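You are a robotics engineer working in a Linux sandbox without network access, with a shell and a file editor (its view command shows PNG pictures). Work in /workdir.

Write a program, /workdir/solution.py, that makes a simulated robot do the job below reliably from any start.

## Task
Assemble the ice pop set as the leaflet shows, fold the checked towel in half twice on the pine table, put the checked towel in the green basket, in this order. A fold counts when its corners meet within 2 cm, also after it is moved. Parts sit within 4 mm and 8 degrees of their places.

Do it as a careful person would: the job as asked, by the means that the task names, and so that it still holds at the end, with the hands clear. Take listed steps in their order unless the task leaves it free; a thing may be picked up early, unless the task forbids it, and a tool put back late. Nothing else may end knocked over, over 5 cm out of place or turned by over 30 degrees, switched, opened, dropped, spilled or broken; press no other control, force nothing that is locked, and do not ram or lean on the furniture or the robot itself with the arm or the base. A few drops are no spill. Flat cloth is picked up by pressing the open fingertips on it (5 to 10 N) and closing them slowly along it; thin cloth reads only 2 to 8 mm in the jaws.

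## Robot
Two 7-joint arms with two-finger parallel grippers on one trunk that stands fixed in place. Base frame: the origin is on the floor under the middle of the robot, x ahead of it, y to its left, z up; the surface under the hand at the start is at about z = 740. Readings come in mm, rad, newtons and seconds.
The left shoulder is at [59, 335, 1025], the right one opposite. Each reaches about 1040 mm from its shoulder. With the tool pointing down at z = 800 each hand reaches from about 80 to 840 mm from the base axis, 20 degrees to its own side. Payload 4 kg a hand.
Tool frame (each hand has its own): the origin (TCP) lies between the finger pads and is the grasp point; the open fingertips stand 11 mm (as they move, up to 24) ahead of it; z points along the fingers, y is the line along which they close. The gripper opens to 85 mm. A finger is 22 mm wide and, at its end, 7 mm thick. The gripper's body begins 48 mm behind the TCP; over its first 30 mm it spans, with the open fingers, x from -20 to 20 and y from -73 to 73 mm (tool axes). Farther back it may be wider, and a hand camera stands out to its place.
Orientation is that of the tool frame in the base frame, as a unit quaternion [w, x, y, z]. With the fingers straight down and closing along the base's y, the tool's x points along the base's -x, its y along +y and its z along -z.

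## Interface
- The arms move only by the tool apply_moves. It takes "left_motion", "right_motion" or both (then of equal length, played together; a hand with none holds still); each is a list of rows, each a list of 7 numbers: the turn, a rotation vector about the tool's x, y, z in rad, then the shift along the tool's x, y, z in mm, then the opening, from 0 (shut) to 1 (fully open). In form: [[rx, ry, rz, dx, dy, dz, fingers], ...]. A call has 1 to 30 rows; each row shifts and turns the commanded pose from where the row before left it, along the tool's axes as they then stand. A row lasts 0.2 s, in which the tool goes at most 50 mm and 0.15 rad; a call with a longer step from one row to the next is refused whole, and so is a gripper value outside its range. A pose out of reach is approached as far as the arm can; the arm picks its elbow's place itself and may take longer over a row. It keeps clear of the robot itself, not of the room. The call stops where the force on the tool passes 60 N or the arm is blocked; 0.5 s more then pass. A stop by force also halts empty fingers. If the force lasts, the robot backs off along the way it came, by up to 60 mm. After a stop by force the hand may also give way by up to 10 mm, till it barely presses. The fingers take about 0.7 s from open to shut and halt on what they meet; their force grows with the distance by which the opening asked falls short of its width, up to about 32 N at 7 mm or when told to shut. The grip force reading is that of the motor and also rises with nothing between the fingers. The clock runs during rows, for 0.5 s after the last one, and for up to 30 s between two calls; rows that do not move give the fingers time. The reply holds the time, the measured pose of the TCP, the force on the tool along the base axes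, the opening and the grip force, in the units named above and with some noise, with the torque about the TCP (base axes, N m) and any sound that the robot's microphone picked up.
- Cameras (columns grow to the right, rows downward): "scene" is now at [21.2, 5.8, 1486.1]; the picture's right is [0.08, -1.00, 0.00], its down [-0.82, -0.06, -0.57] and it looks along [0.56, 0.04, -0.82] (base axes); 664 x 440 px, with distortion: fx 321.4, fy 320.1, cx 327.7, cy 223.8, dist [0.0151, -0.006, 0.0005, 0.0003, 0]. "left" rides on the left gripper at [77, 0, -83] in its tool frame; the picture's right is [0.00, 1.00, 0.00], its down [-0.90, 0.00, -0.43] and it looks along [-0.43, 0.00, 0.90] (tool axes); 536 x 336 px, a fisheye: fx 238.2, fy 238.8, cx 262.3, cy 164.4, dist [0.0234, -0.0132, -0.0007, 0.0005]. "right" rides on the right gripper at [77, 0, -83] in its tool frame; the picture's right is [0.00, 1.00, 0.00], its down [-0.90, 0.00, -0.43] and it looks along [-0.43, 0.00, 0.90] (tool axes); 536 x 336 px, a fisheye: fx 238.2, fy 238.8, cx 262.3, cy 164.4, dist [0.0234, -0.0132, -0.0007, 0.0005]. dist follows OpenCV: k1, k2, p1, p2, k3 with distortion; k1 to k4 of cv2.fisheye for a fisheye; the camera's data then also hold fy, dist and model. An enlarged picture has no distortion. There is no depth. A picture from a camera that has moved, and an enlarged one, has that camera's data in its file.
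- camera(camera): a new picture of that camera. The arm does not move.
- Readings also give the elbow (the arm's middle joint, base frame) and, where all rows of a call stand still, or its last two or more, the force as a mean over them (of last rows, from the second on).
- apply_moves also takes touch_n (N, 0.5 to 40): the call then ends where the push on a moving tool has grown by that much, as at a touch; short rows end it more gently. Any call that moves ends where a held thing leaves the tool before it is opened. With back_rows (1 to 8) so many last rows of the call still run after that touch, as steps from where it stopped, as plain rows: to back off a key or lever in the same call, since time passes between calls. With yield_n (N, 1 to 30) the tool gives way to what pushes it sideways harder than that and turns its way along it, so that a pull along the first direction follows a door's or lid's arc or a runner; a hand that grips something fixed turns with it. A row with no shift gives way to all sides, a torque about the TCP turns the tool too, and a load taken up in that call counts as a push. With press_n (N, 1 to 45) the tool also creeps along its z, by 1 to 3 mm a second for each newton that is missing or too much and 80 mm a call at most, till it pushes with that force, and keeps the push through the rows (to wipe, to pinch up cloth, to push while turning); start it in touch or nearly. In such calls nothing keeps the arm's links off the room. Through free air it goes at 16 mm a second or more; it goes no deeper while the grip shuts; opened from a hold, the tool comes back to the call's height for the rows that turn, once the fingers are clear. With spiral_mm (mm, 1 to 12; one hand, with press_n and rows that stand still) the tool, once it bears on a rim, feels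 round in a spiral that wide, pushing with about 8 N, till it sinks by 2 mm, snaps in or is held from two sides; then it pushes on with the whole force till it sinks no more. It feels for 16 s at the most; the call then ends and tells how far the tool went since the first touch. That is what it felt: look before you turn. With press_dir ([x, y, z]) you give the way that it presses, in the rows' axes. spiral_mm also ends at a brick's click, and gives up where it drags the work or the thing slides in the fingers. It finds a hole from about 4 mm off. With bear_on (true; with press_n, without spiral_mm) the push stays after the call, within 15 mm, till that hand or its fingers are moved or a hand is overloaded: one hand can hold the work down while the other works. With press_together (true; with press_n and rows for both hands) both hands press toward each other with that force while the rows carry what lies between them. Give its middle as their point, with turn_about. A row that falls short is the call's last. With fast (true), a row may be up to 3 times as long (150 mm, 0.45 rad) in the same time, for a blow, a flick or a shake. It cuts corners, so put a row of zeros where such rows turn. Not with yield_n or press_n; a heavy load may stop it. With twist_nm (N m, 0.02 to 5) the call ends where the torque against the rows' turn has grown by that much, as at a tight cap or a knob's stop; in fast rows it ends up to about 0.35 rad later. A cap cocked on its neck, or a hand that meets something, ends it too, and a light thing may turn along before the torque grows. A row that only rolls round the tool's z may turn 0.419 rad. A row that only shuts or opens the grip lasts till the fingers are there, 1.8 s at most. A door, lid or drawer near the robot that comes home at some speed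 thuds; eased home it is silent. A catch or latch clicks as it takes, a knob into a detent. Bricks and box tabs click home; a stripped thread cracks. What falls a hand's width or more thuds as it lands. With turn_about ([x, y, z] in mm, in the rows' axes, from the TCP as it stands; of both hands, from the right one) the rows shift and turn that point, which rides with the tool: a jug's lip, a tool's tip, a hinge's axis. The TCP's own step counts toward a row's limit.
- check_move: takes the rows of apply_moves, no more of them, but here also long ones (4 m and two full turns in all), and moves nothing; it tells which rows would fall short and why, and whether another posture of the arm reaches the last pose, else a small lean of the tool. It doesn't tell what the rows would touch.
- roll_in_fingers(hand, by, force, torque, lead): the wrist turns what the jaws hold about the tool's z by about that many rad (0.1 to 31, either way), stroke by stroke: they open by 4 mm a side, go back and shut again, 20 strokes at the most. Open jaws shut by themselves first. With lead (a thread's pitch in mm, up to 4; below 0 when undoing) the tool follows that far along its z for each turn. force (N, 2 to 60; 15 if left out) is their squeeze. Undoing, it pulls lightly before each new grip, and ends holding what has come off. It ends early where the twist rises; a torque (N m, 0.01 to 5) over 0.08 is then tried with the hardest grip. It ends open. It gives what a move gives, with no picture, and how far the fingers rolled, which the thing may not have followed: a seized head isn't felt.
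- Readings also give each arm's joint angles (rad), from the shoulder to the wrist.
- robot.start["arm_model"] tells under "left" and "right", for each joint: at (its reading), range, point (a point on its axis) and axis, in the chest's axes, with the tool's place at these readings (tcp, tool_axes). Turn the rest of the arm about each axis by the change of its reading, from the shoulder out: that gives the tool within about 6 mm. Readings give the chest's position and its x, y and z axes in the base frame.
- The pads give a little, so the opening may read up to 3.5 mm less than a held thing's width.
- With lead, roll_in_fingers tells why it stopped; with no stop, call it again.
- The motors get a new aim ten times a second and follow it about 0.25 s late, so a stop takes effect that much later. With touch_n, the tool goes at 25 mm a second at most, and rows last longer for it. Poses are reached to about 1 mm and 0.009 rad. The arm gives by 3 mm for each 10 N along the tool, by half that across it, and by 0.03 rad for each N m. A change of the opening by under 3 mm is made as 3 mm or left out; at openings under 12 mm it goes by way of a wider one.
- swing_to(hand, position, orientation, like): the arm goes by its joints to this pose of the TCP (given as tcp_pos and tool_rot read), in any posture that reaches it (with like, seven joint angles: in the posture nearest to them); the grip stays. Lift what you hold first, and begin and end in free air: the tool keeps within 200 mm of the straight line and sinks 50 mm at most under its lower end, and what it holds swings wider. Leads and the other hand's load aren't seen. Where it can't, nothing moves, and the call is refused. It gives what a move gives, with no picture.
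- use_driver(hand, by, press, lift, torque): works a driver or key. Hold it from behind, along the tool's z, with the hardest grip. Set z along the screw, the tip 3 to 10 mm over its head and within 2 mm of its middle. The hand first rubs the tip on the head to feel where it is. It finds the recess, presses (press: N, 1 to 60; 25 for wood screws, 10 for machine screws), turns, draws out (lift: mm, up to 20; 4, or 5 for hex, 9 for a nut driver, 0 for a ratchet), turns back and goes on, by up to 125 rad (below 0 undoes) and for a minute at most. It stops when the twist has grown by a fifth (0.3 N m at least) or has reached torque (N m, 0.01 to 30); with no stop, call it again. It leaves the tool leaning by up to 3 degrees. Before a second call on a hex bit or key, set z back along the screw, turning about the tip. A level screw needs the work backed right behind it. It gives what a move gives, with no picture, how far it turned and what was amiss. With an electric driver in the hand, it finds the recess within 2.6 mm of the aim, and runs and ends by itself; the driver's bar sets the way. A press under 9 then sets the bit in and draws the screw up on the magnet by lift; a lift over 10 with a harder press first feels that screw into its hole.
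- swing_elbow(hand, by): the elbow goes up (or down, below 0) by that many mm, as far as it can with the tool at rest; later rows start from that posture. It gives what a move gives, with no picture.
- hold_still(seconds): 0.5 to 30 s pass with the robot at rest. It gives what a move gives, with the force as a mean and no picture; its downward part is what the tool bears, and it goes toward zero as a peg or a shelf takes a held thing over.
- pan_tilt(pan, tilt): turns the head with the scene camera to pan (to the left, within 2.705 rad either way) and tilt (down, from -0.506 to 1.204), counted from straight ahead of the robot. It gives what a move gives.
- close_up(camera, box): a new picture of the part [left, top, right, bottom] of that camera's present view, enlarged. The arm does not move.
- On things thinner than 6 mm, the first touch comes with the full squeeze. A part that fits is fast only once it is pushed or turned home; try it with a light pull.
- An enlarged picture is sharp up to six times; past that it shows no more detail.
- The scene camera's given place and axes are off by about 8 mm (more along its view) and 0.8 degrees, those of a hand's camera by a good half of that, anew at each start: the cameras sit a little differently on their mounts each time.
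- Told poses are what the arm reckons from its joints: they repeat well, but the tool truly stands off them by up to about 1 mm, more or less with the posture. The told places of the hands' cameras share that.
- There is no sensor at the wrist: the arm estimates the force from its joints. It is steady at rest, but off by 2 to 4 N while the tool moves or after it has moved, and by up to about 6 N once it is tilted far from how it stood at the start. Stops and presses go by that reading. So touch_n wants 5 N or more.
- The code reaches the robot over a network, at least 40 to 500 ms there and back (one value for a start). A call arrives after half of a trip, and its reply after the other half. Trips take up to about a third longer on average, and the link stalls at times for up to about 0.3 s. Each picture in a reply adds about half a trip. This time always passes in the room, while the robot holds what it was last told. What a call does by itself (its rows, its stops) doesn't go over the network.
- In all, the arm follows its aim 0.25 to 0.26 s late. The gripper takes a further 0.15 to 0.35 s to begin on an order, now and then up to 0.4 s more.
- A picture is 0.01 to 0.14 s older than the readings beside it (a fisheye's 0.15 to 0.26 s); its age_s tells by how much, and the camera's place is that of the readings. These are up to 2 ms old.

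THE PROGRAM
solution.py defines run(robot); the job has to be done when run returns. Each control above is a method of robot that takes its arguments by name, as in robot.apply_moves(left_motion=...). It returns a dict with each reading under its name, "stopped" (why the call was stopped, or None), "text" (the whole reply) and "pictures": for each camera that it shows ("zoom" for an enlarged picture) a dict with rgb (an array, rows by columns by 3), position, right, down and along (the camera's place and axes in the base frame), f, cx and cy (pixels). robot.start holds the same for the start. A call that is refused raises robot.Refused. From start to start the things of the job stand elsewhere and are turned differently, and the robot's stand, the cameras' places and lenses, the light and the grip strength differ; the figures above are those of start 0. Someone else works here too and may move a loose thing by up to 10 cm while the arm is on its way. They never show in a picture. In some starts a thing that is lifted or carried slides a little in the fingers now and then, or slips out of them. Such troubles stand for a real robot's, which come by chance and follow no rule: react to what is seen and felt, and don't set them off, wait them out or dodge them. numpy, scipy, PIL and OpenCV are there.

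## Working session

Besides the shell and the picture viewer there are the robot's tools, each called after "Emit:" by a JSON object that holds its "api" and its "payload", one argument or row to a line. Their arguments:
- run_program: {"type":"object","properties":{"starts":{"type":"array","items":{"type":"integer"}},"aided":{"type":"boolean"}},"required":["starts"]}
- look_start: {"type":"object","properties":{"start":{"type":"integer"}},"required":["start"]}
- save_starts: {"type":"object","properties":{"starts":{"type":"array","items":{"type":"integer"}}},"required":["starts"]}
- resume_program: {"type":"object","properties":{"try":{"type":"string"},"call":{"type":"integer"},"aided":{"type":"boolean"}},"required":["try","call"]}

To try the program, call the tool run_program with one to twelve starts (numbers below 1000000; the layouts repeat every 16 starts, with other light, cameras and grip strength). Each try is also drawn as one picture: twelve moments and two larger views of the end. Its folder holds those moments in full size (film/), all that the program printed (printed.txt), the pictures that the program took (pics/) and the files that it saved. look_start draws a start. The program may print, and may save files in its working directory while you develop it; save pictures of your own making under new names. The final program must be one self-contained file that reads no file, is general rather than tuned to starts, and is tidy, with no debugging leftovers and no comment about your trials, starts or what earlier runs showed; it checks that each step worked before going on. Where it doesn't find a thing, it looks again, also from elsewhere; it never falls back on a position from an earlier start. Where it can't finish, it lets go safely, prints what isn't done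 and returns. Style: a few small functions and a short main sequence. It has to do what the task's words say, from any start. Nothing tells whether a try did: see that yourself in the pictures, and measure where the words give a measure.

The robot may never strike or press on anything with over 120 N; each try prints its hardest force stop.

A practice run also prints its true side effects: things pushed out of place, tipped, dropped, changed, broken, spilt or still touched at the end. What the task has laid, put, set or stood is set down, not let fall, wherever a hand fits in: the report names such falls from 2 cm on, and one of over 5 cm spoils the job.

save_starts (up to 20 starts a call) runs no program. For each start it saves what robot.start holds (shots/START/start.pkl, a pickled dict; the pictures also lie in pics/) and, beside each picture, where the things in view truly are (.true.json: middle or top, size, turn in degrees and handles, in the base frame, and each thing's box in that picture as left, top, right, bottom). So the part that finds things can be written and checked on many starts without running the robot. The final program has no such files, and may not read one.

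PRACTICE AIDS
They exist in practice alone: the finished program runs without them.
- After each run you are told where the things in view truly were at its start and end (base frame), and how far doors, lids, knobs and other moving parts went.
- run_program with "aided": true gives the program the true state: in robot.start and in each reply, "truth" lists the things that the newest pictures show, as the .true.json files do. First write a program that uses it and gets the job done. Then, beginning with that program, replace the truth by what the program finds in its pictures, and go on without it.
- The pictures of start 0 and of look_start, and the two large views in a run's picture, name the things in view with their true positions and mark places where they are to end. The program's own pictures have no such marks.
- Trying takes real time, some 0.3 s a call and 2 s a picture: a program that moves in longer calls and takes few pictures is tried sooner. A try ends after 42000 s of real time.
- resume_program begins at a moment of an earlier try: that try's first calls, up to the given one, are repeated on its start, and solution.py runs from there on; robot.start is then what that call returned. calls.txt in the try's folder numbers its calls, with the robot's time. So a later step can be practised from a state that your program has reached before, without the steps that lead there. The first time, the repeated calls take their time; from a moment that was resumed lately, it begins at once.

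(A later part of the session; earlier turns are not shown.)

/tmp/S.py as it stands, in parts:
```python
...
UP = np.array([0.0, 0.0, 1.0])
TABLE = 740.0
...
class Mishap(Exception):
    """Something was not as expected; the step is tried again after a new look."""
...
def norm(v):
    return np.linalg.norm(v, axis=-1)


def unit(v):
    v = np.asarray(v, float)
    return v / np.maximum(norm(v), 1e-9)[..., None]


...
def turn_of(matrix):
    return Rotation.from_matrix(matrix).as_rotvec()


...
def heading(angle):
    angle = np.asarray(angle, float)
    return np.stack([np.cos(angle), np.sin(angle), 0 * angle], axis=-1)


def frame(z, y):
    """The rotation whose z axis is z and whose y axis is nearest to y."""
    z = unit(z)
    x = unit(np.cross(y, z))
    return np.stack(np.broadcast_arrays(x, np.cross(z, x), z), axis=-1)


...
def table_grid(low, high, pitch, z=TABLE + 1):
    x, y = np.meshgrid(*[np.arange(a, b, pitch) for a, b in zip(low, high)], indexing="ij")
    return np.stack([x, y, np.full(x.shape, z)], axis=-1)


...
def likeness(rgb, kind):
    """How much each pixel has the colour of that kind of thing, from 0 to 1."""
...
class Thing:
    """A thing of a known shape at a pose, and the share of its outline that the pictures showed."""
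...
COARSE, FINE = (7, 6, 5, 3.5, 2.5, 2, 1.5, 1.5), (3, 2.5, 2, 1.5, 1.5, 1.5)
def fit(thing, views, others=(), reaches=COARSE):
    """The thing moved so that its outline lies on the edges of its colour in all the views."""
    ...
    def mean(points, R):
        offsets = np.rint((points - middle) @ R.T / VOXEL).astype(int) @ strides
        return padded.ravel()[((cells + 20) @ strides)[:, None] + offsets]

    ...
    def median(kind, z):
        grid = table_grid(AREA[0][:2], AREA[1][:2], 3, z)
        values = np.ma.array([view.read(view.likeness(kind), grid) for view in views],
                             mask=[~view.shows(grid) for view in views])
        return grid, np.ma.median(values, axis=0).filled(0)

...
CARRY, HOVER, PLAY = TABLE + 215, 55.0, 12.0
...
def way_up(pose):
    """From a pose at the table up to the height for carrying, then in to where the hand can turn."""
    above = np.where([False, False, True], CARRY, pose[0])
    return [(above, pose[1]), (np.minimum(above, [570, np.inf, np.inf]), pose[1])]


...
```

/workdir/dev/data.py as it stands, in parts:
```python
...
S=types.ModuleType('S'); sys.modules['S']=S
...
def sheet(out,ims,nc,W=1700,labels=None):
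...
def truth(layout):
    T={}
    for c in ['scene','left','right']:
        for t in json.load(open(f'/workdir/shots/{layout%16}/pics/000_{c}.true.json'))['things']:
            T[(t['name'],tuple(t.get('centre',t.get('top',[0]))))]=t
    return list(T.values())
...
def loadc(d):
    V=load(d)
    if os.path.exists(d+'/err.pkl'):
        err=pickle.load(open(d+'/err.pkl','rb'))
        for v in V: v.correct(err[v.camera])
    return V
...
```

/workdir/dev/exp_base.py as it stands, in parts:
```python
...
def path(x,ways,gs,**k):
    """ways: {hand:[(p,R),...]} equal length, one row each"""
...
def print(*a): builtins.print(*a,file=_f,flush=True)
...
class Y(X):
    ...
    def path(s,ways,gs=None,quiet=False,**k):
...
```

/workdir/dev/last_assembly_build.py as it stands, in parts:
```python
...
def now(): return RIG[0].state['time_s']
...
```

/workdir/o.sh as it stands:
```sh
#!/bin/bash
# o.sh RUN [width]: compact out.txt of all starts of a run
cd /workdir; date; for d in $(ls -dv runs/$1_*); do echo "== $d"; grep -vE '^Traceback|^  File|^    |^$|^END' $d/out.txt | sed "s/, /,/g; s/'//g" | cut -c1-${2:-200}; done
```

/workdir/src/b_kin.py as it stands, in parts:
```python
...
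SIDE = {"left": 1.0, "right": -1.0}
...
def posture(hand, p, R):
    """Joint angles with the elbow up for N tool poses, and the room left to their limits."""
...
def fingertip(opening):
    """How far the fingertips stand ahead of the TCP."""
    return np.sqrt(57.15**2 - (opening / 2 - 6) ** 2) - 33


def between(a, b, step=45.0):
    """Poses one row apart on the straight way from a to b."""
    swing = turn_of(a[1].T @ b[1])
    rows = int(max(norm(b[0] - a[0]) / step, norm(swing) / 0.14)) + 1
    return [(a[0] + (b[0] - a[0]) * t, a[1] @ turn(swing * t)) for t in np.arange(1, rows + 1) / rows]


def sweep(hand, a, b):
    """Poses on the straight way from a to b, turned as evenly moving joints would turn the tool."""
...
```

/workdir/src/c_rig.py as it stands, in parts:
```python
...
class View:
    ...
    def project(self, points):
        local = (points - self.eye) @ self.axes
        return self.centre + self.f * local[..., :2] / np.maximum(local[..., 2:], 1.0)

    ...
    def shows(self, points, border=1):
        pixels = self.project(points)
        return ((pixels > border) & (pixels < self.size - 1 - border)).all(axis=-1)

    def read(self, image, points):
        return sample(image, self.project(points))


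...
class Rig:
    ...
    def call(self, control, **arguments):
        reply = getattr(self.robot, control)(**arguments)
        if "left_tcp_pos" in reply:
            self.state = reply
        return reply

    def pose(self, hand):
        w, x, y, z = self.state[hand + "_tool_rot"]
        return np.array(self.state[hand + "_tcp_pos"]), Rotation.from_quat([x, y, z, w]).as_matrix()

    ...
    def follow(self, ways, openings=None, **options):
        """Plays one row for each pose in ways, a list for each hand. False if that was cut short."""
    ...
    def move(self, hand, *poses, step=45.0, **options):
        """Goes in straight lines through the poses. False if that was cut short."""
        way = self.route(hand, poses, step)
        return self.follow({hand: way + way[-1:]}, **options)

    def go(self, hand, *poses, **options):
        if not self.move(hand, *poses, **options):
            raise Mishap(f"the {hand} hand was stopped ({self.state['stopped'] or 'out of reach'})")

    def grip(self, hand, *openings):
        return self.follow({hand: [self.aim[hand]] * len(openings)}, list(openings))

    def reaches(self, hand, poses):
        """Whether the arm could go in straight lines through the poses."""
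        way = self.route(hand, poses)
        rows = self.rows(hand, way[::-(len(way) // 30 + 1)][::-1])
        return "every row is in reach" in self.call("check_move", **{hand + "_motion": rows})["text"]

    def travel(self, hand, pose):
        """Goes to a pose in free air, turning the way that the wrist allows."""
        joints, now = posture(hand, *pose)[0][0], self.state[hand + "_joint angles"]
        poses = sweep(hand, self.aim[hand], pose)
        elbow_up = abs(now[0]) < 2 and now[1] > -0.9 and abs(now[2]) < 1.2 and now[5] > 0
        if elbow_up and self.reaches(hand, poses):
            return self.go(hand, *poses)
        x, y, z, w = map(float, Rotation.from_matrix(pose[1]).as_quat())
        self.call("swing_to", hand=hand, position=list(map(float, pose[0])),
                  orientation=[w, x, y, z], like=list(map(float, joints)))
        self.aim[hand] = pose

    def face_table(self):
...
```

```bash
cd /workdir && cat dev/rel.py dev/tags.py dev/t_towel.py; python3 dev/rel.py 015; ./o.sh 015 150 | head -60; ls runs/015_start0
```

```text
"""rel.py RUN starts: corners 1,2,3 relative to corner 0 as (across, outward, z) through the steps"""
import sys; sys.path.insert(0,'/workdir/dev')
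from data import *
import glob
run=sys.argv[1]
for d in sorted(glob.glob(f'/workdir/runs/{run}_start*'),key=start_of):
    s=start_of(d)
    if len(sys.argv)>2 and str(s) not in sys.argv[2].split(','): continue
    L=pickle.load(open(d+'/log.pkl','rb')); out=[]; seen=set(); folded=False
    for e in L:
        t=[t for t in e['truth'] or [] if t['name']=='checked towel']
        if not t or e['tag'] not in ('fold1','slid','flat','top2','fold2','end'): continue
        C=np.array(t[0]['own_corners']); R=np.eye(3)
        if e['tag']=='end':
            a=np.radians([t for t in truth(s) if t['name']=='towel basket'][0]['yaw']+90); R=S.turn(S.UP*a)
        C=C@R*[1,-1,1]; f=lambda v:','.join(str(int(round(x))) for x in v)
        folded|=e['tag']=='fold2'
        if folded: out.append(f"{e['tag']} "+' '.join(f(C[k]-C[0]) for k in (1,2,3))+(f" [{max(S.norm(a-b) for a in C for b in C):.0f}]" if e['tag'] in('fold2','end') else ''))
        elif e['tag']=='top2': out.append(f"B {f(C[3]-C[0])}")
        else: out.append(f"{e['tag']} {f(C[1]-C[2])}")
    print(s,' | '.join(out))
"""tags.py OUT NCOL run:tag[:k] ... ; run like 013_start4 ; tag may be comma list"""
import sys; sys.path.insert(0,'/workdir/dev')
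from data import *
ims=[];lab=[]
for a in sys.argv[3:]:
    runs,tags=a.split(':')
    n,starts=runs.split('_')
    for s in starts.split(','):
        L=pickle.load(open(f'/workdir/runs/{n}_start{s}/log.pkl','rb'))
        for t in tags.split(','):
            t,_,k=t.partition('#')
            es=[e for e in L if e['tag']==t]
            for e in (es[int(k):][:1] if k else es):
                ims.append(cv2.imdecode(e['png'],1)[...,::-1]); lab.append(f'{s} {t}')
sheet(sys.argv[1],ims,int(sys.argv[2]),labels=lab)
import sys; sys.path.insert(0,'dev')
from data import *
ims=[];lab=[]
def draw(v,sh,pts=None):
    im=v.rgb.copy()
    P=np.array([sh.at(a,b,3) for a,b in((0,-sh.width/2),(0,sh.width/2),(sh.length,sh.width/2),(sh.length,-sh.width/2))])
    cv2.polylines(im,[np.int32(v.project(P)*16)],True,(0,255,255),1,cv2.LINE_AA,4); return im
for s in [0,1,2,3,4,5,6,7,9,10,11,15]:
    V=loadc(f'runs/015_start{s}'); o=[]
    T={t['name']:t for t in truth(s)}; edge=T['pine table']['top'][1]-930
    for tag in ('flat0','fold1','top2','fold2'):
        v=[v for v in V if v.tag==tag][0]; P=S.cloth_points(v); sh=S.sheet_of(P); rp=S.right_part(P)
        C=np.array([t for t in v.e['truth'] if t['name']=='checked towel'][0]['own_corners'])
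        c=C[[0,3]] if tag=='top2' else C[[1]] if tag=='flat0' else C[[1,2]] if tag=='fold1' else C
        u=sh if tag=='flat0' else rp
        e=(c.mean(0)-u.at(0,-u.width/2))@np.array([u.far,u.left]).T
        o.append(f"{tag} {sh.length:.0f}x{sh.width:.0f}/{rp.width:.0f} {np.degrees(np.arctan2(u.far[1],u.far[0])):.1f} e{e[0]:.0f},{e[1]:.0f}")
        if s in(0,2,10): ims.append(draw(v,u)); lab.append(f'{s}{tag}')
        if tag=='fold1': o.append(f"edge {S.find_edge(v,sh)-edge:.0f}")
    v=[v for v in V if v.tag=='basket'][0]; b=S.find_basket(v); B=T['towel basket']
    o.append(f"basket {(b.at(157)-B['top'])[:2].round()} {np.degrees(np.arctan2(b.left[1],b.left[0]))-180-B['yaw']:.1f}")
    if s in(0,2,10):
        t=S.Thing('basket',b.at(157),S.frame(S.UP,b.left)); im=overlay(v,[t],z=2); q=v.project(t.p)*2; x,y=int(max(q[0]-260,0)),int(max(q[1]-170,0)); ims.append(im[y:y+340,x:x+520]); lab.append(S.fit(t,[v]).seen)
    print(s,' | '.join(o))
sheet('m.png',ims,5,labels=lab)
0 fold1 -3,-6,6 | slid 32,10,13 | flat 32,25,5 | B -1,-1,1 | fold2 17,-3,14 -1,0,2 -1,-2,1 [22] | slid 38,6,10 1,2,1 -1,-1,2 | flat 36,5,11 -2,2,14 -3,-1,6 | end 37,-4,10 0,-2,3 -1,-3,1 [39]
1 fold1 -8,-4,5 | slid -12,-1,10 | flat -12,-5,5 | B 15,11,0 | fold2 2,4,3 20,16,4 15,11,2 [26] | slid 0,5,6 21,15,3 16,9,-3 | flat -2,4,9 20,15,7 14,10,6 | end -2,-8,2 22,6,3 17,6,1 [28]
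2 fold1 1,-5,7 | slid 0,-1,15 | flat 0,-5,1 | B -2,-7,1 | fold2 0,-4,10 5,7,3 -2,-7,2 [16] | slid 0,-3,14 5,7,7 -1,-6,6 | flat 0,-4,9 6,6,3 -2,-7,3 | end -1,-13,8 8,1,3 0,-3,1 [17]
3 fold1 -2,-4,5 | slid -4,0,13 | flat -4,-4,3 | B 6,4,1 | fold2 3,2,7 10,12,2 6,5,1 [16] | slid 15,4,11 14,11,2 6,3,-1 | flat 16,4,15 14,11,10 7,4,3 | end 14,-3,10 13,6,4 6,2,1 [17]
4 fold1 0,-4,7 | slid 0,0,15 | flat -1,-4,10 | B -1,-8,2 | fold2 0,-9,9 3,2,2 -1,-8,2 [13] | slid -5,-9,13 1,3,4 -1,-7,5 | flat -7,-9,14 -1,3,12 -3,-7,9
5 fold1 -3,-6,6 | slid 7,9,8 | flat -7,4,17 | B 1,12,0 | fold2 -2,-5,10 2,4,3 1,12,0 [20] | slid -2,-4,9 1,4,5 2,10,-2 | flat -2,-7,8 1,3,5 2,10,2 | end -6,-18,7 0,-5,3 3,8,0 [28]
6 fold1 -2,-6,5 | slid 16,4,9 | flat 14,-1,7 | B -1,-7,1 | fold2 16,-7,9 9,3,3 -1,-7,1 [20] | slid 9,-5,15 9,4,8 -1,-5,6 | flat 8,-6,14 8,3,5 -1,-6,5 | end 5,-14,9 7,-2,2 -1,-6,1 [17]
7 fold1 -2,-5,5 | slid 7,7,10 | flat 4,1,16 | B 1,7,0 | fold2 9,-1,8 5,8,1 2,7,0 [13] | slid 9,0,10 5,8,1 2,6,-2 | flat 10,-1,14 5,8,9 2,5,-1 | end 7,-6,6 6,5,2 2,4,1 [13]
9 fold1 -2,-5,5 | slid -2,-1,15 | flat -2,-4,3 | B 1,-7,2 | fold2 -2,-6,8 3,3,1 1,-6,2 [12] | slid -5,-6,13 2,4,5 0,-6,6 | flat -5,-7,8 2,3,6 0,-7,3 | end -6,-15,8 3,-1,2 0,-6,2 [18]
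10 fold1 -1,-6,5 | slid -1,-2,13 | flat -2,-4,3 | B 3,1,1 | fold2 2,-2,6 6,8,1 3,1,1 [12] | slid -2,1,10 9,11,5 3,2,1 | flat -6,-2,13 8,10,7 4,2,6 | end -4,-13,8 5,3,3 4,-1,2 [20]
11 fold1 -5,-5,5 | slid 22,6,10 | flat 14,1,4 | B 6,2,1 | fold2 21,-8,16 5,-8,2 6,2,1 [28] | slid 15,-9,19 1,-8,6 6,1,1 | flat 15,-9,10 -1,-8,5 6,2,3 | end 10,-27,7 -7,-23,2 5,-1,2 [29]
15 fold1 -1,-4,7 | slid -1,1,15 | flat -1,-4,5 | B 1,1,1 | fold2 -6,5,5 4,14,0 2,2,1 [15] | slid -10,6,12 2,13,0 1,1,1 | flat -14,4,8 -5,12,8 1,1,4
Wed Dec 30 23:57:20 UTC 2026
== runs/015_start0
{lay: 0,pe: 45,off: -35,off2: -35,pull: 0,path: 0,over: 33}
51 #14 calibrate 0.35
64 flat0 GAPS [314,306,490,492,583,580] open 0.98 top 756 rel [[39,-489,3],[345,-470,0],[314,22,0]]
64 basket GAPS [314,306,490,492,583,580] open 0.98 top 756 rel [[39,-489,3],[345,-470,0],[314,22,0]]
64 edge GAPS [314,306,490,492,583,580] open 0.98 top 756 rel [[39,-489,3],[345,-470,0],[314,22,0]]
pinch w [2.3,2.3]
91 fold1 GAPS [4,9,495,498,501,492] open 0.49 top 760 rel [[35,-494,4],[38,-500,-2],[2,-3,-2]]
  slide F [3.2 2.  9.6] z 756.6 755.9
  98.7  apply r [ 495.2 -340.6  832.8] F [1.3,0.8,0.2] w 75.2 0.1 q [ 0.3  0.6  0.5  1.9 -0.4  0.8 -1.1] stopped in row 3 (right hand): the held thing
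101 slid GAPS [3,35,488,474,476,486] open 0.5 top 767 rel [[56,-485,-21],[24,-475,-34],[2,-2,-2]]
  over 34.0 yaw 2.4 L,W 489 484 154
110 flat GAPS [3,40,495,465,467,493] open 0.5 top 767 rel [[57,-492,0],[25,-467,-5],[2,-2,-2]]
  flat w 2.6 slant 10 flap 38.1 F [ 3.3 -5.4 -0.3]
115 hang1 GAPS [15,40,494,465,467,492] open 0.07 top 1255 rel [[60,23,490],[28,28,466],[-12,-9,4]]
120 drag GAPS [2,39,448,424,426,446] open 0.4 top 920 rel [[57,407,179],[26,395,158],[-1,2,1]]
122 top2 GAPS [1,40,332,309,311,331] open 0.29 top 972 rel [[65,230,231],[33,230,207],[-1,1,1]]
122 top2r GAPS [1,40,332,309,311,331] open 0.29 top 972 rel [[65,230,231],[33,230,207],[-1,1,1]]
  B [-39.  35.]
127 down2 GAPS [1,39,57,35,36,57] open 0.27 top 784 rel [[35,16,43],[4,29,22],[-1,1,1]]
138 fold2r GAPS [2,21,22,2,2,22] open 0.27 top 767 rel [[17,3,14],[-1,0,2],[-1,2,1]]
140 fold2 GAPS [2,21,22,2,2,22] open 0.27 top 767 rel [[17,3,14],[-1,0,2],[-1,2,1]]
  153.1  swing r [ 459.3 -286.   850.3] F [-1.4,-0.8,-2.1] w 15.5 0.1 q [ 0.1  0.5  0.   1.9  0.   0.7 -1.7] 
  slide F [0.8 2.5 7.1] z 758.5 758.3
  158.9  apply r [ 460.9 -340.7  835.6] F [0.1,-0.7,1.0] w 75.2 0.0 q [-0.   0.5 -0.   2.   0.   0.7 -1.5] stopped in row 3 (right hand): the held thi
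162 slid GAPS [2,38,39,3,2,40] open 0.26 top 764 rel [[38,-6,10],[1,-2,1],[-1,1,2]]
  over 37.7 yaw -0.2 L,W 242 235 157
170 flat GAPS [6,38,37,8,14,39] open 0.27 top 766 rel [[36,-5,11],[-2,-2,14],[-3,1,6]]
  flat w 4.0 slant 10 flap 31.6 F [ 5.3 -5.1 -2.4]
  way [[175,290,45,30],[175,232,45,25],[90,205,45,15],[-55,80,60,10],[-88,22,65,10]]
174 hang GAPS [7,39,37,13,18,39] open 0.07 top 1057 rel [[35,12,6],[-4,17,6],[-3,6,-2]]
184 in GAPS [7,36,37,20,24,39] open 0.25 top 792 rel [[35,11,7],[0,22,10],[-3,6,-2]]
191 end GAPS [3,37,38,2,3,39] open 0.27 top 773 rel [[37,2,10],[0,2,3],[-1,3,1]]
== runs/015_start1
{lay: 1,pe: 45,off: -35,off2: -35,pull: 0,path: 1,over: 33}
63 #14 calibrate 0.21
75 flat0 GAPS [315,307,489,492,583,579] open 0.98 top 756 rel [[30,-489,3],[337,-476,0],[315,16,0]]
75 basket GAPS [315,307,489,492,583,579] open 0.98 top 756 rel [[30,-489,3],[337,-476,0],[315,16,0]]
75 edge GAPS [315,307,489,492,583,579] open 0.98 top 756 rel [[30,-489,3],[337,-476,0],[315,16,0]]
pinch w [2.5,2.5]
103 fold1 GAPS [4,10,494,494,499,490] open 0.5 top 762 rel [[25,-494,4],[33,-498,-1],[2,-4,-1]]
  slide F [ 0.3  2.6 10.5] z 756.1 755.9
  111.0  apply r [ 489.3 -440.5  833.2] F [-0.3,1.3,0.0] w 74.7 0.1 q [-0.2  0.6  0.1  1.8 -0.1  0.7 -1.2] stopped in row 3 (right hand): the held thi
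114 slid GAPS [4,15,495,492,497,491] open 0.5 top 760 rel [[15,-495,-7],[27,-496,-17],[2,-4,-1]]
  over 23.2 yaw 1.4 L,W 487 495 154
122 flat GAPS [4,13,496,497,501,492] open 0.5 top 760 rel [[15,-496,5],[27,-501,0],[2,-4,-1]]
  flat w 2.8 slant 15 flap 27.1 F [ 0.3  2.6 -0.2]
128 hang1 GAPS [15,15,496,493,501,489] open 0.08 top 1253 rel [[27,8,496],[39,-1,500],[9,-10,7]]
133 drag GAPS [18,16,430,441,433,439] open 0.39 top 921 rel [[28,395,169],[40,392,180],[15,-10,0]]
136 top2 GAPS [18,16,322,332,326,329] open 0.29 top 982 rel [[32,222,232],[44,216,241],[15,-11,0]]
136 top2r GAPS [18,16,322,332,326,329] open 0.29 top 982 rel [[32,222,232],[44,216,241],[15,-11,0]]
  B [-27.  41.]
140 down2 GAPS [18,15,40,42,46,43] open 0.26 top 781 rel [[10,9,38],[23,0,40],[15,-11,0]]
  156.3  swing r [ 442.7 -345.  1059.7] F [0.5,1.5,1.0] w 15.5 0.1 q [-0.1  0.2  0.   1.6 -0.1  1.3 -3. ] 
156 fold2r GAPS [18,21,5,7,25,14] open 0.26 top 772 rel [[2,-4,3],[20,-16,4],[15,-11,2]]
158 fold2 GAPS [18,21,5,7,25,14] open 0.26 top 772 rel [[2,-4,3],[20,-16,4],[15,-11,2]]
  slide F [-0.5  3.8 10.2] z 757.1 756.6
  168.6  apply r [ 464.  -440.8  844.2] F [1.5,0.6,1.1] w 73.2 0.0 q [-0.4  0.5 -0.2  1.9  0.2  0.7 -1.4] stopped in row 3 (right hand): the held thin
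172 slid GAPS [18,23,7,9,25,18] open 0.26 top 771 rel [[0,-5,6],[21,-15,3],[16,-9,-3]]
bench.pkl
calls.txt
err.pkl
film
film.png
log.pkl
out.txt
pics
printed.txt
solution.py
```

```bash
cd /workdir && cut -c1-330 runs/015_start4/out.txt | grep -v GAPS; echo; cut -c1-330 runs/015_start15/out.txt | grep -v GAPS | tail -22; cat dev/data.py; python3 - <<'E'
import sys; sys.path.insert(0,'dev')
from data import *
for s in range(16):
    T={t['name']:t for t in truth(s)}; tb=T['pine table']['top']; w=T['checked towel']; b=T['towel basket']; r=[t for n,t in T.items() if 'rack' in n]
    C=np.array(w['corners'])
    print(s,'edge',round(tb[1]-930),'tabx',round(tb[0]),'towel',C.mean(0)[:2].round(),'ymin',round(C[:,1].min()-tb[1]+930),'basket',np.round(b['top'][:2]),round(b['yaw']),'rack',[ (np.round(t.get('centre',t.get('top'))[:2]).tolist(),round(t['yaw'])) for t in r])
E
```

```text
{'lay': 0, 'pe': 45, 'off': -18, 'off2': -35, 'pull': 0, 'path': 1, 'over': 33}
73 #14 calibrate 0.20
pinch w [2.3, 2.9]
  slide F [-1.8  2.5 11.2] z 756.3 756.1
  over 22.2 yaw 2.1 L,W 489 496 157
  flat w 2.3 slant 25 flap 23.1 F [ 1.1 -3.7  0.1]
  B [-15.  32.]
  182.3  swing r [ 481.4 -409.3 1060. ] F [0.4, -2.3, -0.8] w 15.7 0.1 q [-0.3  0.3  0.   1.5 -0.1  1.4 -2.8] 
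  slide F [ 1.8 -1.5  2.3] z 758.0 755.1
  197.3  apply r [ 469.8 -490.2  845.9] F [0.5, -1.1, 0.5] w 72.8 0.0 q [-0.5  0.6 -0.2  1.8  0.2  0.8 -1.3] stopped in row 3 (right hand): the held thing left the tool; the commanded pose is now the measured one
  over 33.0 yaw 0.5 L,W 246 246 157
  flat w 4.1 slant 25 flap 24.7 F [-0.7 -2.7 -0.5]
  way [[135, 301, 70, 25], [135, 231, 70, 25], [60, 201, 65, 25], [-55, 90, 60, 25], [-88, 22, 65, 25]]
  224.6  apply r [ 829.  -249.5  864.9] F [1.0, -0.3, 1.4] w 4.1 43.5 q [-3.1 -1.4 -1.5  0.6 -2.2  1.7  0.6] right hand out of reach, approached as far as the arm can: row 17 (row 17: joint 1 at its end (1 is at the shoulder); short by 5.0 mm and 0.0 rad)
Traceback (most recent call last):
  File "solution.py", line 1197, in run
    try: job(robot)
         ~~~^^^^^^^
  File "solution.py", line 1413, in job
    stow(rig,piece,edge,V,B)
    ~~~~^^^^^^^^^^^^^^^^^^^^
  File "solution.py", line 1393, in stow
    rig.go('right',*W[1:],step=20)
    ~~~~~~^^^^^^^^^^^^^^^^^^^^^^^^
  File "solution.py", line 238, in go
    raise Mishap(f"the {hand} hand was stopped ({self.state['stopped'] or 'out of reach'})")
<run_path>.Mishap: the right hand was stopped (out of reach)

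END 224.6

  171.7  swing r [ 455.7 -402.1 1059.5] F [0.0, -0.4, 1.6] w 15.7 0.1 q [-0.3  0.2 -0.   1.6 -0.1  1.4 -2.8] 
  slide F [0.3 2.  9.9] z 757.9 758.0
  185.3  apply r [ 469.4 -489.7  845.5] F [-1.4, -0.6, 2.0] w 74.8 0.0 q [-0.5  0.6 -0.2  1.8  0.2  0.8 -1.3] stopped in row 3 (right hand): the held thing left the tool; the commanded pose is now the measured one
  over 30.5 yaw -1.0 L,W 237 235 163
  flat w 4.5 slant 30 flap 20.5 F [ 0.1 -3.6 -2.8]
  way [[175, 296, 55, 35], [175, 238, 55, 35], [90, 211, 55, 35], [-55, 80, 80, 35], [-88, 22, 100, 30]]
  218.8  apply r [ 937.2 -241.   921.5] F [-0.8, -2.4, -2.1] w 27.7 0.0 q [ 0.1  1.4 -0.4  0.   0.4  1.2  0.3] right hand out of reach, approached as far as the arm can: row 3 (row 3: joint 4 at its end (1 is at the shoulder); short by 12.0 mm and 0.0 rad)
Traceback (most recent call last):
  File "solution.py", line 1197, in run
    try: job(robot)
         ~~~^^^^^^^
  File "solution.py", line 1413, in job
    stow(rig,piece,edge,V,B)
    ~~~~^^^^^^^^^^^^^^^^^^^^
  File "solution.py", line 1398, in stow
    rig.go('right',(p+UP*150,R),(np.array([550,-500,1000.]),R))
    ~~~~~~^^^^^^^^^^^^^^^^^^^^^^^^^^^^^^^^^^^^^^^^^^^^^^^^^^^^^
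  File "solution.py", line 238, in go
    raise Mishap(f"the {hand} hand was stopped ({self.state['stopped'] or 'out of reach'})")
<run_path>.Mishap: the right hand was stopped (out of reach)

END 218.8
"""offline helpers: load logged views"""
import pickle,glob,sys,cv2,numpy as np,os
def source():
    return ''.join(open(f).read() for f in sorted(glob.glob('/workdir/src/[a-y]_*.py')))
import types
S=types.ModuleType('S'); sys.modules['S']=S
open('/tmp/S.py','w').write(source())
exec(compile(source(),'/tmp/S.py','exec'),S.__dict__)
np.set_printoptions(suppress=True,linewidth=200,precision=2)
def load(d):
    L=pickle.load(open(d+'/log.pkl','rb')); V=[]
    for e in L:
        pic=dict(rgb=np.ascontiguousarray(cv2.imdecode(e['png'],1)[...,::-1 if e.get('jpg') else 1]),f=e['f'],cx=e['centre'][0],cy=e['centre'][1],position=e['eye'],right=e['axes'][:,0],down=e['axes'][:,1],along=e['axes'][:,2])
        v=S.View(e['camera'],pic,e['mount'],e['error'],list(e['hands'].values()))
        v.tag=e['tag']; v.e=e; V.append(v)
    return V
def sheet(out,ims,nc,W=1700,labels=None):
    w=W//nc; h=int(w*max(i.shape[0]/i.shape[1] for i in ims)); T=[]
    for k,a in enumerate(ims):
        if a.ndim==2: a=np.dstack([np.clip(a*255 if a.dtype!=np.uint8 else a,0,255).astype(np.uint8)]*3)
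        s=min(w/a.shape[1],h/a.shape[0]); a=cv2.resize(a,None,fx=s,fy=s,interpolation=cv2.INTER_AREA if s<1 else cv2.INTER_CUBIC)[:h,:w]
        im=np.zeros((h,w,3),np.uint8); im[:a.shape[0],:a.shape[1]]=a[:,:,::-1]
        if labels: cv2.putText(im,str(labels[k]),(3,14),0,0.5,(0,255,255),1)
        T.append(im)
    while len(T)%nc: T.append(T[0]*0)
    cv2.imwrite('/workdir/pics/'+out,np.vstack([np.hstack(T[i:i+nc]) for i in range(0,len(T),nc)]))
import json
def truth(layout):
    T={}
    for c in ['scene','left','right']:
        for t in json.load(open(f'/workdir/shots/{layout%16}/pics/000_{c}.true.json'))['things']:
            T[(t['name'],tuple(t.get('centre',t.get('top',[0]))))]=t
    return list(T.values())
def kind(name):
    for k in ('mold','funnel','rack'):
        if k in name: return k
    if 'stick' in name: return name.split()[0]
def loadc(d):
    V=load(d)
    if os.path.exists(d+'/err.pkl'):
        err=pickle.load(open(d+'/err.pkl','rb'))
        for v in V: v.correct(err[v.camera])
    return V
def start_of(d): return int(d.rstrip('/').split('start')[1])
class Plot:
    def __init__(s,x0,x1,y0,y1,W=600,H=600,step=.5):
        s.b=(x0,x1,y0,y1); s.im=np.full((H,W,3),255,np.uint8)
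        for x in np.arange(np.ceil(x0/step)*step,x1,step): cv2.line(s.im,s.px(x,y0),s.px(x,y1),(215,)*3); cv2.putText(s.im,f'{x:g}',s.px(x,y0),0,.4,(0,0,0))
        for y in np.arange(np.ceil(y0/step)*step,y1,step): cv2.line(s.im,s.px(x0,y),s.px(x1,y),(215,)*3); cv2.putText(s.im,f'{y:g}',s.px(x0,y),0,.4,(0,0,0))
    def px(s,x,y):
        x0,x1,y0,y1=s.b;H,W=s.im.shape[:2]; return int((x-x0)/(x1-x0)*W),int(H-1-(y-y0)/(y1-y0)*H)
    def dot(s,q,c,r=2,fill=-1):
        for x,y in np.reshape(q,(-1,2)): cv2.circle(s.im,s.px(x,y),r,c,fill)

def overlay(v,things,others=(),z=1):
    im=cv2.resize(v.rgb,None,fx=z,fy=z,interpolation=cv2.INTER_CUBIC)
    for t in things:
        P,N,sc=S.outline(v,t,others)
        for q in v.project(P): cv2.circle(im,tuple(np.int32(((q+.5)*z-.5)*16)),12,(0,255,255),-1,cv2.LINE_AA,4)
    return im
0 edge -375 tabx 660 towel [420. -76.] ymin 44 basket [848.  31.] -93 rack [([349.0, 328.0], -87)]
1 edge -475 tabx 660 towel [ 418. -188.] ymin 35 basket [ 812. -161.] -98 rack [([307.0, 303.0], -87)]
2 edge -575 tabx 760 towel [ 526. -267.] ymin 58 basket [ 948. -230.] -115 rack [([406.0, 126.0], -92)]
3 edge -525 tabx 610 towel [ 378. -238.] ymin 37 basket [ 719. -198.] -92 rack [([264.0, 204.0], -91)]
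4 edge -525 tabx 710 towel [ 490. -233.] ymin 39 basket [ 849. -189.] -69 rack [([359.0, 257.0], -74)]
5 edge -475 tabx 660 towel [ 428. -206.] ymin 20 basket [ 766. -121.] -94 rack [([314.0, 304.0], -96)]
6 edge -425 tabx 660 towel [ 438. -146.] ymin 30 basket [ 767. -122.] -98 rack [([307.0, 282.0], -89)]
7 edge -425 tabx 660 towel [ 436. -134.] ymin 44 basket [817. -65.] -107 rack [([326.0, 301.0], -89)]
8 edge -375 tabx 710 towel [ 479. -110.] ymin 12 basket [809. -70.] -84 rack [([378.0, 357.0], -85)]
9 edge -475 tabx 660 towel [ 430. -188.] ymin 31 basket [ 768. -128.] -71 rack [([297.0, 289.0], -93)]
10 edge -525 tabx 710 towel [ 476. -231.] ymin 35 basket [ 804. -199.] -85 rack [([363.0, 212.0], -85)]
11 edge -425 tabx 610 towel [ 382. -118.] ymin 59 basket [ 709. -132.] -81 rack [([276.0, 319.0], -93)]
12 edge -425 tabx 660 towel [ 422. -100.] ymin 76 basket [847. -77.] -114 rack [([306.0, 298.0], -88)]
13 edge -475 tabx 660 towel [ 426. -176.] ymin 44 basket [ 801. -102.] -80 rack [([319.0, 228.0], 97)]
14 edge -425 tabx 710 towel [ 484. -158.] ymin 10 basket [779. -96.] -94 rack [([382.0, 342.0], -80)]
15 edge -525 tabx 760 towel [ 512. -223.] ymin 55 basket [ 930. -151.] -67 rack [([414.0, 252.0], -112)]
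```

```bash
cd /workdir && python3 - <<'E'
import re
p='src/c_rig.py'; s=open(p).read()
s=s.replace('''    def grip(self, hand, *openings):
        return self.follow({hand: [self.aim[hand]] * len(openings)}, list(openings))
''','''    def go_together(self, *stops, step=45.0):
        """Takes both hands through the stops, each with a pose for either hand, in the same time."""
        ways = {hand: [] for hand in SIDE}
        for a, b in zip([self.aim, *stops], stops):
            rows = max(len(between(a[hand], b[hand], step)) for hand in SIDE)
            for hand in SIDE:
                ways[hand] += between(a[hand], b[hand], step, rows)
        if not self.follow({hand: way + way[-1:] for hand, way in ways.items()}):
            raise Mishap(f"the hands were stopped ({self.state['stopped'] or 'out of reach'})")

    def grip(self, hand, *openings):
        return self.follow({hand: [self.aim[hand]] * len(openings)}, list(openings))

    def press(self, ways, openings, force):
        """Follows the ways with the fingertips pressed on the table. The arm gives 0.3 mm a newton."""
        self.follow(ways, openings, press_n=force)
        self.aim.update({hand: (self.pose(hand)[0] - 0.3 * force * UP, self.aim[hand][1]) for hand in ways})

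    def rise(self, hand):
        """Lifts the empty hand straight up to the height for carrying, and takes its aim anew."""
        for _ in range(3):
            if self.aim[hand][0][2] < CARRY - 5:
                self.move(hand, way_up(self.aim[hand])[0], step=30)
                self.aim[hand] = self.pose(hand)[0], self.aim[hand][1]
''')
s=s.replace('''        joints, now = posture(hand, *pose)[0][0], self.state[hand + "_joint angles"]
        poses = sweep(hand, self.aim[hand], pose)
        elbow_up = abs(now[0]) < 2 and now[1] > -0.9 and abs(now[2]) < 1.2 and now[5] > 0
        if elbow_up and self.reaches(hand, poses):
            return self.go(hand, *poses)
        x, y, z, w = map(float, Rotation.from_matrix(pose[1]).as_quat())
        self.call("swing_to", hand=hand, position=list(map(float, pose[0])),
                  orientation=[w, x, y, z], like=list(map(float, joints)))
        self.aim[hand] = pose
''','''        now, poses = self.state[hand + "_joint angles"], sweep(hand, self.aim[hand], pose)
        elbow_up = abs(now[0]) < 2 and now[1] > -0.9 and abs(now[2]) < 1.2 and now[5] > 0
        if elbow_up and self.reaches(hand, poses):
            self.go(hand, *poses)
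        else:
            self.swing(hand, pose)

    def swing(self, hand, pose):
        """Goes by the joints to the pose, with the elbow up."""
        x, y, z, w = map(float, Rotation.from_matrix(pose[1]).as_quat())
        self.call("swing_to", hand=hand, position=list(map(float, pose[0])),
                  orientation=[w, x, y, z], like=list(map(float, posture(hand, *pose)[0][0])))
        self.aim[hand] = pose
''')
open(p,'w').write(s)
p='src/b_kin.py'; s=open(p).read()
s=s.replace('''def between(a, b, step=45.0):
    """Poses one row apart on the straight way from a to b."""
    swing = turn_of(a[1].T @ b[1])
    rows = int(max(norm(b[0] - a[0]) / step, norm(swing) / 0.14)) + 1
''','''def by_tips(point, R, opening=0.0):
    """The tool pose that puts the fingertips at the point."""
    return point - R[:, 2] * fingertip(opening), R


def between(a, b, step=45.0, rows=None):
    """Poses one row apart on the straight way from a to b."""
    swing = turn_of(a[1].T @ b[1])
    rows = rows or int(max(norm(b[0] - a[0]) / step, norm(swing) / 0.14)) + 1
''')
open(p,'w').write(s)
E
cat > src/i_towel.py <<'E'


# ---------------------------------------------------------------- finding the towel, the basket and the edge

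TOWEL_LENGTH, TOWEL_WIDTH = 497.0, 314.0
BASKET_AREA = np.array([800.0, -100.0, TABLE])
CLOTH_GRID = table_grid((150, -700), (1150, 400), 1.5, TABLE + 3)


@dataclass
class Sheet:
    """A rectangle on the table: its near right corner, the way from there to the left, and its size."""
    corner: np.ndarray
    left: np.ndarray
    length: float
    width: float

    @property
    def far(self):
        return np.cross(self.left, UP)

    @property
    def middle(self):
        return self.at(self.length / 2, self.width / 2)

    def at(self, along, across, height=0.0):
        return self.corner + self.left * along + self.far * across + UP * height

    def measures(self, length, width):
        return abs(self.length - length) < 40 and abs(self.width - width) < 30

    def beyond(self, points):
        """How far outside the rectangle the points lie."""
        offsets = points - self.middle
        return np.maximum(abs(offsets @ self.left) - self.length / 2, abs(offsets @ self.far) - self.width / 2)


def largest_patch(mask):
    labels, count = ndimage.label(mask)
    return mask & (labels == 1 + np.argmax(np.bincount(labels.ravel(), minlength=count + 2)[1:]))


def red_checks(view):
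    return ndimage.binary_opening(view.read(view.likeness("towel"), CLOTH_GRID) > 0.7, np.ones((7, 7)))


def has_moved(before, after):
    """Whether the towel's red checks show elsewhere in the later picture."""
    red = red_checks(after)
    return np.sum(red & ~ndimage.binary_dilation(red_checks(before), iterations=3)) > 0.05 * red.sum()


def cloth_points(view, edge=-np.inf):
    """The points of the table top that the picture shows covered by the towel."""
    red = red_checks(view)
    if red.sum() < 300:
        raise Mishap("the towel was not seen")
    pale = view.read(view.likeness("pale"), CLOTH_GRID)
    cloth = (ndimage.distance_transform_edt(~red) < 22) & (pale > np.median(pale[red]) - 0.1)
    cloth = ndimage.binary_opening(cloth | red, np.ones((3, 3))) & (CLOTH_GRID[..., 1] > edge + 5)
    return CLOTH_GRID[largest_patch(ndimage.binary_fill_holes(cloth))] - 3 * UP


def borders(points, along, across):
    """Stations 6 mm apart along the points, but for the outer ones, and the least and most across at each."""
    stations, index = np.unique(np.round(points @ along / 6), return_inverse=True)
    if len(stations) < 8:
        raise Mishap("too little of the towel was seen")
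    inner = np.arange(len(stations))[2:-2]
    return [6 * stations[inner], *[np.array(extreme(points @ across, index, inner))
                                   for extreme in (ndimage.minimum, ndimage.maximum)]]


def sheet_of(points):
    """The rectangle that the points fill, set square to its near side."""
    angle = np.radians(cv2.minAreaRect(points[:, :2].astype(np.float32))[2])
    left = heading((angle - np.pi / 4) % (np.pi / 2) + np.pi / 4)
    stations, near, _ = borders(points, left, np.cross(left, UP))
    left = unit(left + np.cross(left, UP) * theilslopes(near, stations)[0])
    far = np.cross(left, UP)
    near_side, far_side = np.median(borders(points, left, far)[1:], axis=1)
    right_end, left_end = np.median(borders(points, far, left)[1:], axis=1)
    return Sheet(far * near_side + left * right_end + UP * TABLE, left, left_end - right_end, far_side - near_side)


def corner_part(points):
    """The rectangle of the towel's near right corner alone."""
    for axis, size in ((1, 160), (0, 100)):
        points = points[points[:, axis] < np.percentile(points[:, axis], 1) + size]
    return sheet_of(points)


def find_edge(view):
    """The y of the table's right edge beside the towel: where the wood gives way to the paler floor."""
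    towel = sheet_of(cloth_points(view))
    x, y, _ = towel.at(-3, towel.width / 2)
    grid = table_grid((x - 110, y - 250), (x + 110, y + 10), 1.0, TABLE)
    step = sum(ndimage.gaussian_filter1d(view.read(image, grid), 1.5, order=1) * sign for image, sign in
               ((view.likeness("pale"), -3), (np.log(view.rgb[..., 0] + np.float32(4)), 1)))
    score = np.percentile(step * view.shows(grid, 4), 30, axis=0)
    if score.max() < 0.02:
        raise Mishap("the table's edge was not seen")
    return grid[0, np.argmax(score), 1]


def find_basket(view):
    """The basket's floor."""
    grid = table_grid((450, -600), (1200, 400), 3, TABLE + 25)
    green = largest_patch(view.read(view.likeness("basket"), grid) > 0.5)
    if green.sum() < 1500:
        raise Mishap("the basket was not seen")
    corners = cv2.boxPoints(cv2.minAreaRect(grid[green][:, :2].astype(np.float32)))
    side = np.append(max(corners[:2] - corners[1:3], key=norm), 0)
    basket = Thing("basket", np.append(corners.mean(axis=0), TABLE), frame(UP, side * np.sign(side[1])))
    basket = fit(basket, [view], reaches=(20, 15, 10, *COARSE))
    if basket.seen < 0.4:
        raise Mishap("the basket was not made out")
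    return Sheet(basket.at([-107, -157, 0]), basket.R[:, 1], 314.0, 214.0)
E
cat > dev/t_towel.py <<'E'
import sys; sys.path.insert(0,'dev')
from data import *
ims=[];lab=[]
def draw(v,sh,pts=None):
    im=v.rgb.copy()
    P=np.array([sh.at(a,b,3) for a,b in((0,0),(0,sh.width),(sh.length,sh.width),(sh.length,0))])
    cv2.polylines(im,[np.int32(v.project(P)*16)],True,(0,255,255),1,cv2.LINE_AA,4); return im
for s in [0,1,2,3,4,5,6,7,9,10,11,15]:
    V=loadc(f'runs/015_start{s}'); o=[]
    T={t['name']:t for t in truth(s)}; edge=T['pine table']['top'][1]-930
    get=lambda tag:[v for v in V if v.tag==tag]
    for tag,v in [(t,get(t)[0]) for t in ('flat0','fold1','slid','top2','fold2')]+[('slid',get('slid')[1])]:
        P=S.cloth_points(v,edge-3); sh=S.sheet_of(P); rp=S.corner_part(P)
        C=np.array([t for t in v.e['truth'] if t['name']=='checked towel'][0]['own_corners'])
        c=C[[0,3]] if tag=='top2' else C[[1]] if tag=='flat0' else C[[1,2]] if tag=='fold1' else C[np.argsort(C[:,1])[:2]]
        u=sh if tag=='flat0' else rp
        e=(c.mean(0)-u.corner)@np.array([u.far,u.left]).T
        o.append(f"{tag} {sh.length:.0f}x{sh.width:.0f} {np.degrees(np.arctan2(u.far[1],u.far[0])):.1f} e{e[0]:.0f},{e[1]:.0f}")
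        if s in(2,10): ims.append(draw(v,u)); lab.append(f'{s}{tag}')
    o.append(f"edge {S.find_edge(get('edge')[0])-edge:.0f} {S.find_edge(get('flat0')[0])-edge:.0f}")
    print(s,' | '.join(o))
    if s in (2,10): ims.append(S.red_checks(get('flat0')[0])[::-1,::-1].astype(float)); lab.append('red'); ims.append(S.red_checks(get('fold2')[0])[::-1,::-1].astype(float)); lab.append('red')
sheet('m.png',ims,4,labels=lab,W=1500)
E
python3 dev/t_towel.py
```

```text
0 flat0 475x316 4.0 e9,-10 | fold1 484x161 11.6 e0,4 | slid 434x157 3.6 e17,-30 | top2 278x159 -2.4 e1,1 | fold2 244x162 -0.0 e4,2 | slid 202x162 -0.0 e25,-38 | edge -4 -4
1 flat0 476x316 2.8 e8,-9 | fold1 489x167 9.5 e4,4 | slid 445x166 4.8 e5,-32 | top2 262x203 -4.8 e9,1 | fold2 250x163 -3.2 e18,3 | slid 204x161 -0.0 e21,-43 | edge -3 -4
2 flat0 474x315 -1.5 e10,-12 | fold1 485x160 5.7 e3,2 | slid 441x156 5.6 e2,-31 | top2 264x220 -0.0 e3,1 | fold2 246x158 -0.0 e6,1 | slid 210x156 -0.0 e4,-32 | edge -3 -2
3 flat0 475x316 -1.6 e10,-11 | fold1 484x161 6.0 e2,3 | slid 452x158 4.8 e4,-33 | top2 270x224 -0.7 e5,-0 | fold2 250x159 -0.0 e11,4 | slid 206x158 2.0 e17,-38 | edge -2 -3
4 flat0 476x316 -2.5 e8,-10 | fold1 486x160 3.9 e-0,3 | slid 449x157 4.8 e0,-31 | top2 152x235 1.1 e-1,2 | fold2 247x158 1.8 e0,2 | slid 209x159 0.0 e3,-38 | edge -3 -4
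5 flat0 475x315 1.5 e8,-10 | fold1 484x161 8.1 e-1,1 | slid 453x156 2.4 e7,-29 | top2 248x173 -4.5 e0,3 | fold2 249x160 -3.8 e3,1 | slid 213x160 -0.9 e4,-31 | edge -2 -3
6 flat0 475x315 -1.0 e6,-11 | fold1 485x160 5.4 e-1,2 | slid 455x156 2.6 e12,-31 | top2 117x159 -0.8 e-1,0 | fold2 247x159 -0.0 e2,0 | slid 216x158 -0.0 e3,-32 | edge -1 -1
7 flat0 476x316 -0.0 e8,-11 | fold1 486x161 6.1 e1,1 | slid 452x157 3.3 e6,-31 | top2 256x181 2.0 e1,2 | fold2 253x158 1.8 e3,-1 | slid 219x156 -0.0 e3,-34 | edge -2 -2
9 flat0 475x315 4.2 e9,-11 | fold1 484x162 11.6 e1,2 | slid 442x157 5.7 e1,-29 | top2 267x208 -0.0 e1,2 | fold2 245x160 -0.0 e5,3 | slid 208x159 -0.0 e7,-36 | edge -2 -2
10 flat0 478x316 -5.3 e9,-10 | fold1 487x159 1.4 e0,3 | slid 435x156 4.8 e-1,-30 | top2 272x157 -1.1 e2,-0 | fold2 243x159 2.9 e3,10 | slid 205x162 1.3 e10,-34 | edge -3 -3
11 flat0 477x316 1.0 e8,-9 | fold1 486x163 8.5 e1,4 | slid 432x157 4.7 e12,-27 | top2 285x160 -3.2 e2,-0 | fold2 248x160 -0.9 e1,0 | slid 216x162 -0.0 e7,-32 | edge -3 -2
15 flat0 476x316 -0.0 e7,-8 | fold1 485x158 6.5 e-1,3 | slid 438x156 4.8 e-0,-32 | top2 264x233 -0.0 e2,1 | fold2 249x160 1.3 e1,9 | slid 200x162 -0.8 e3,-40 | edge -4 -4
```

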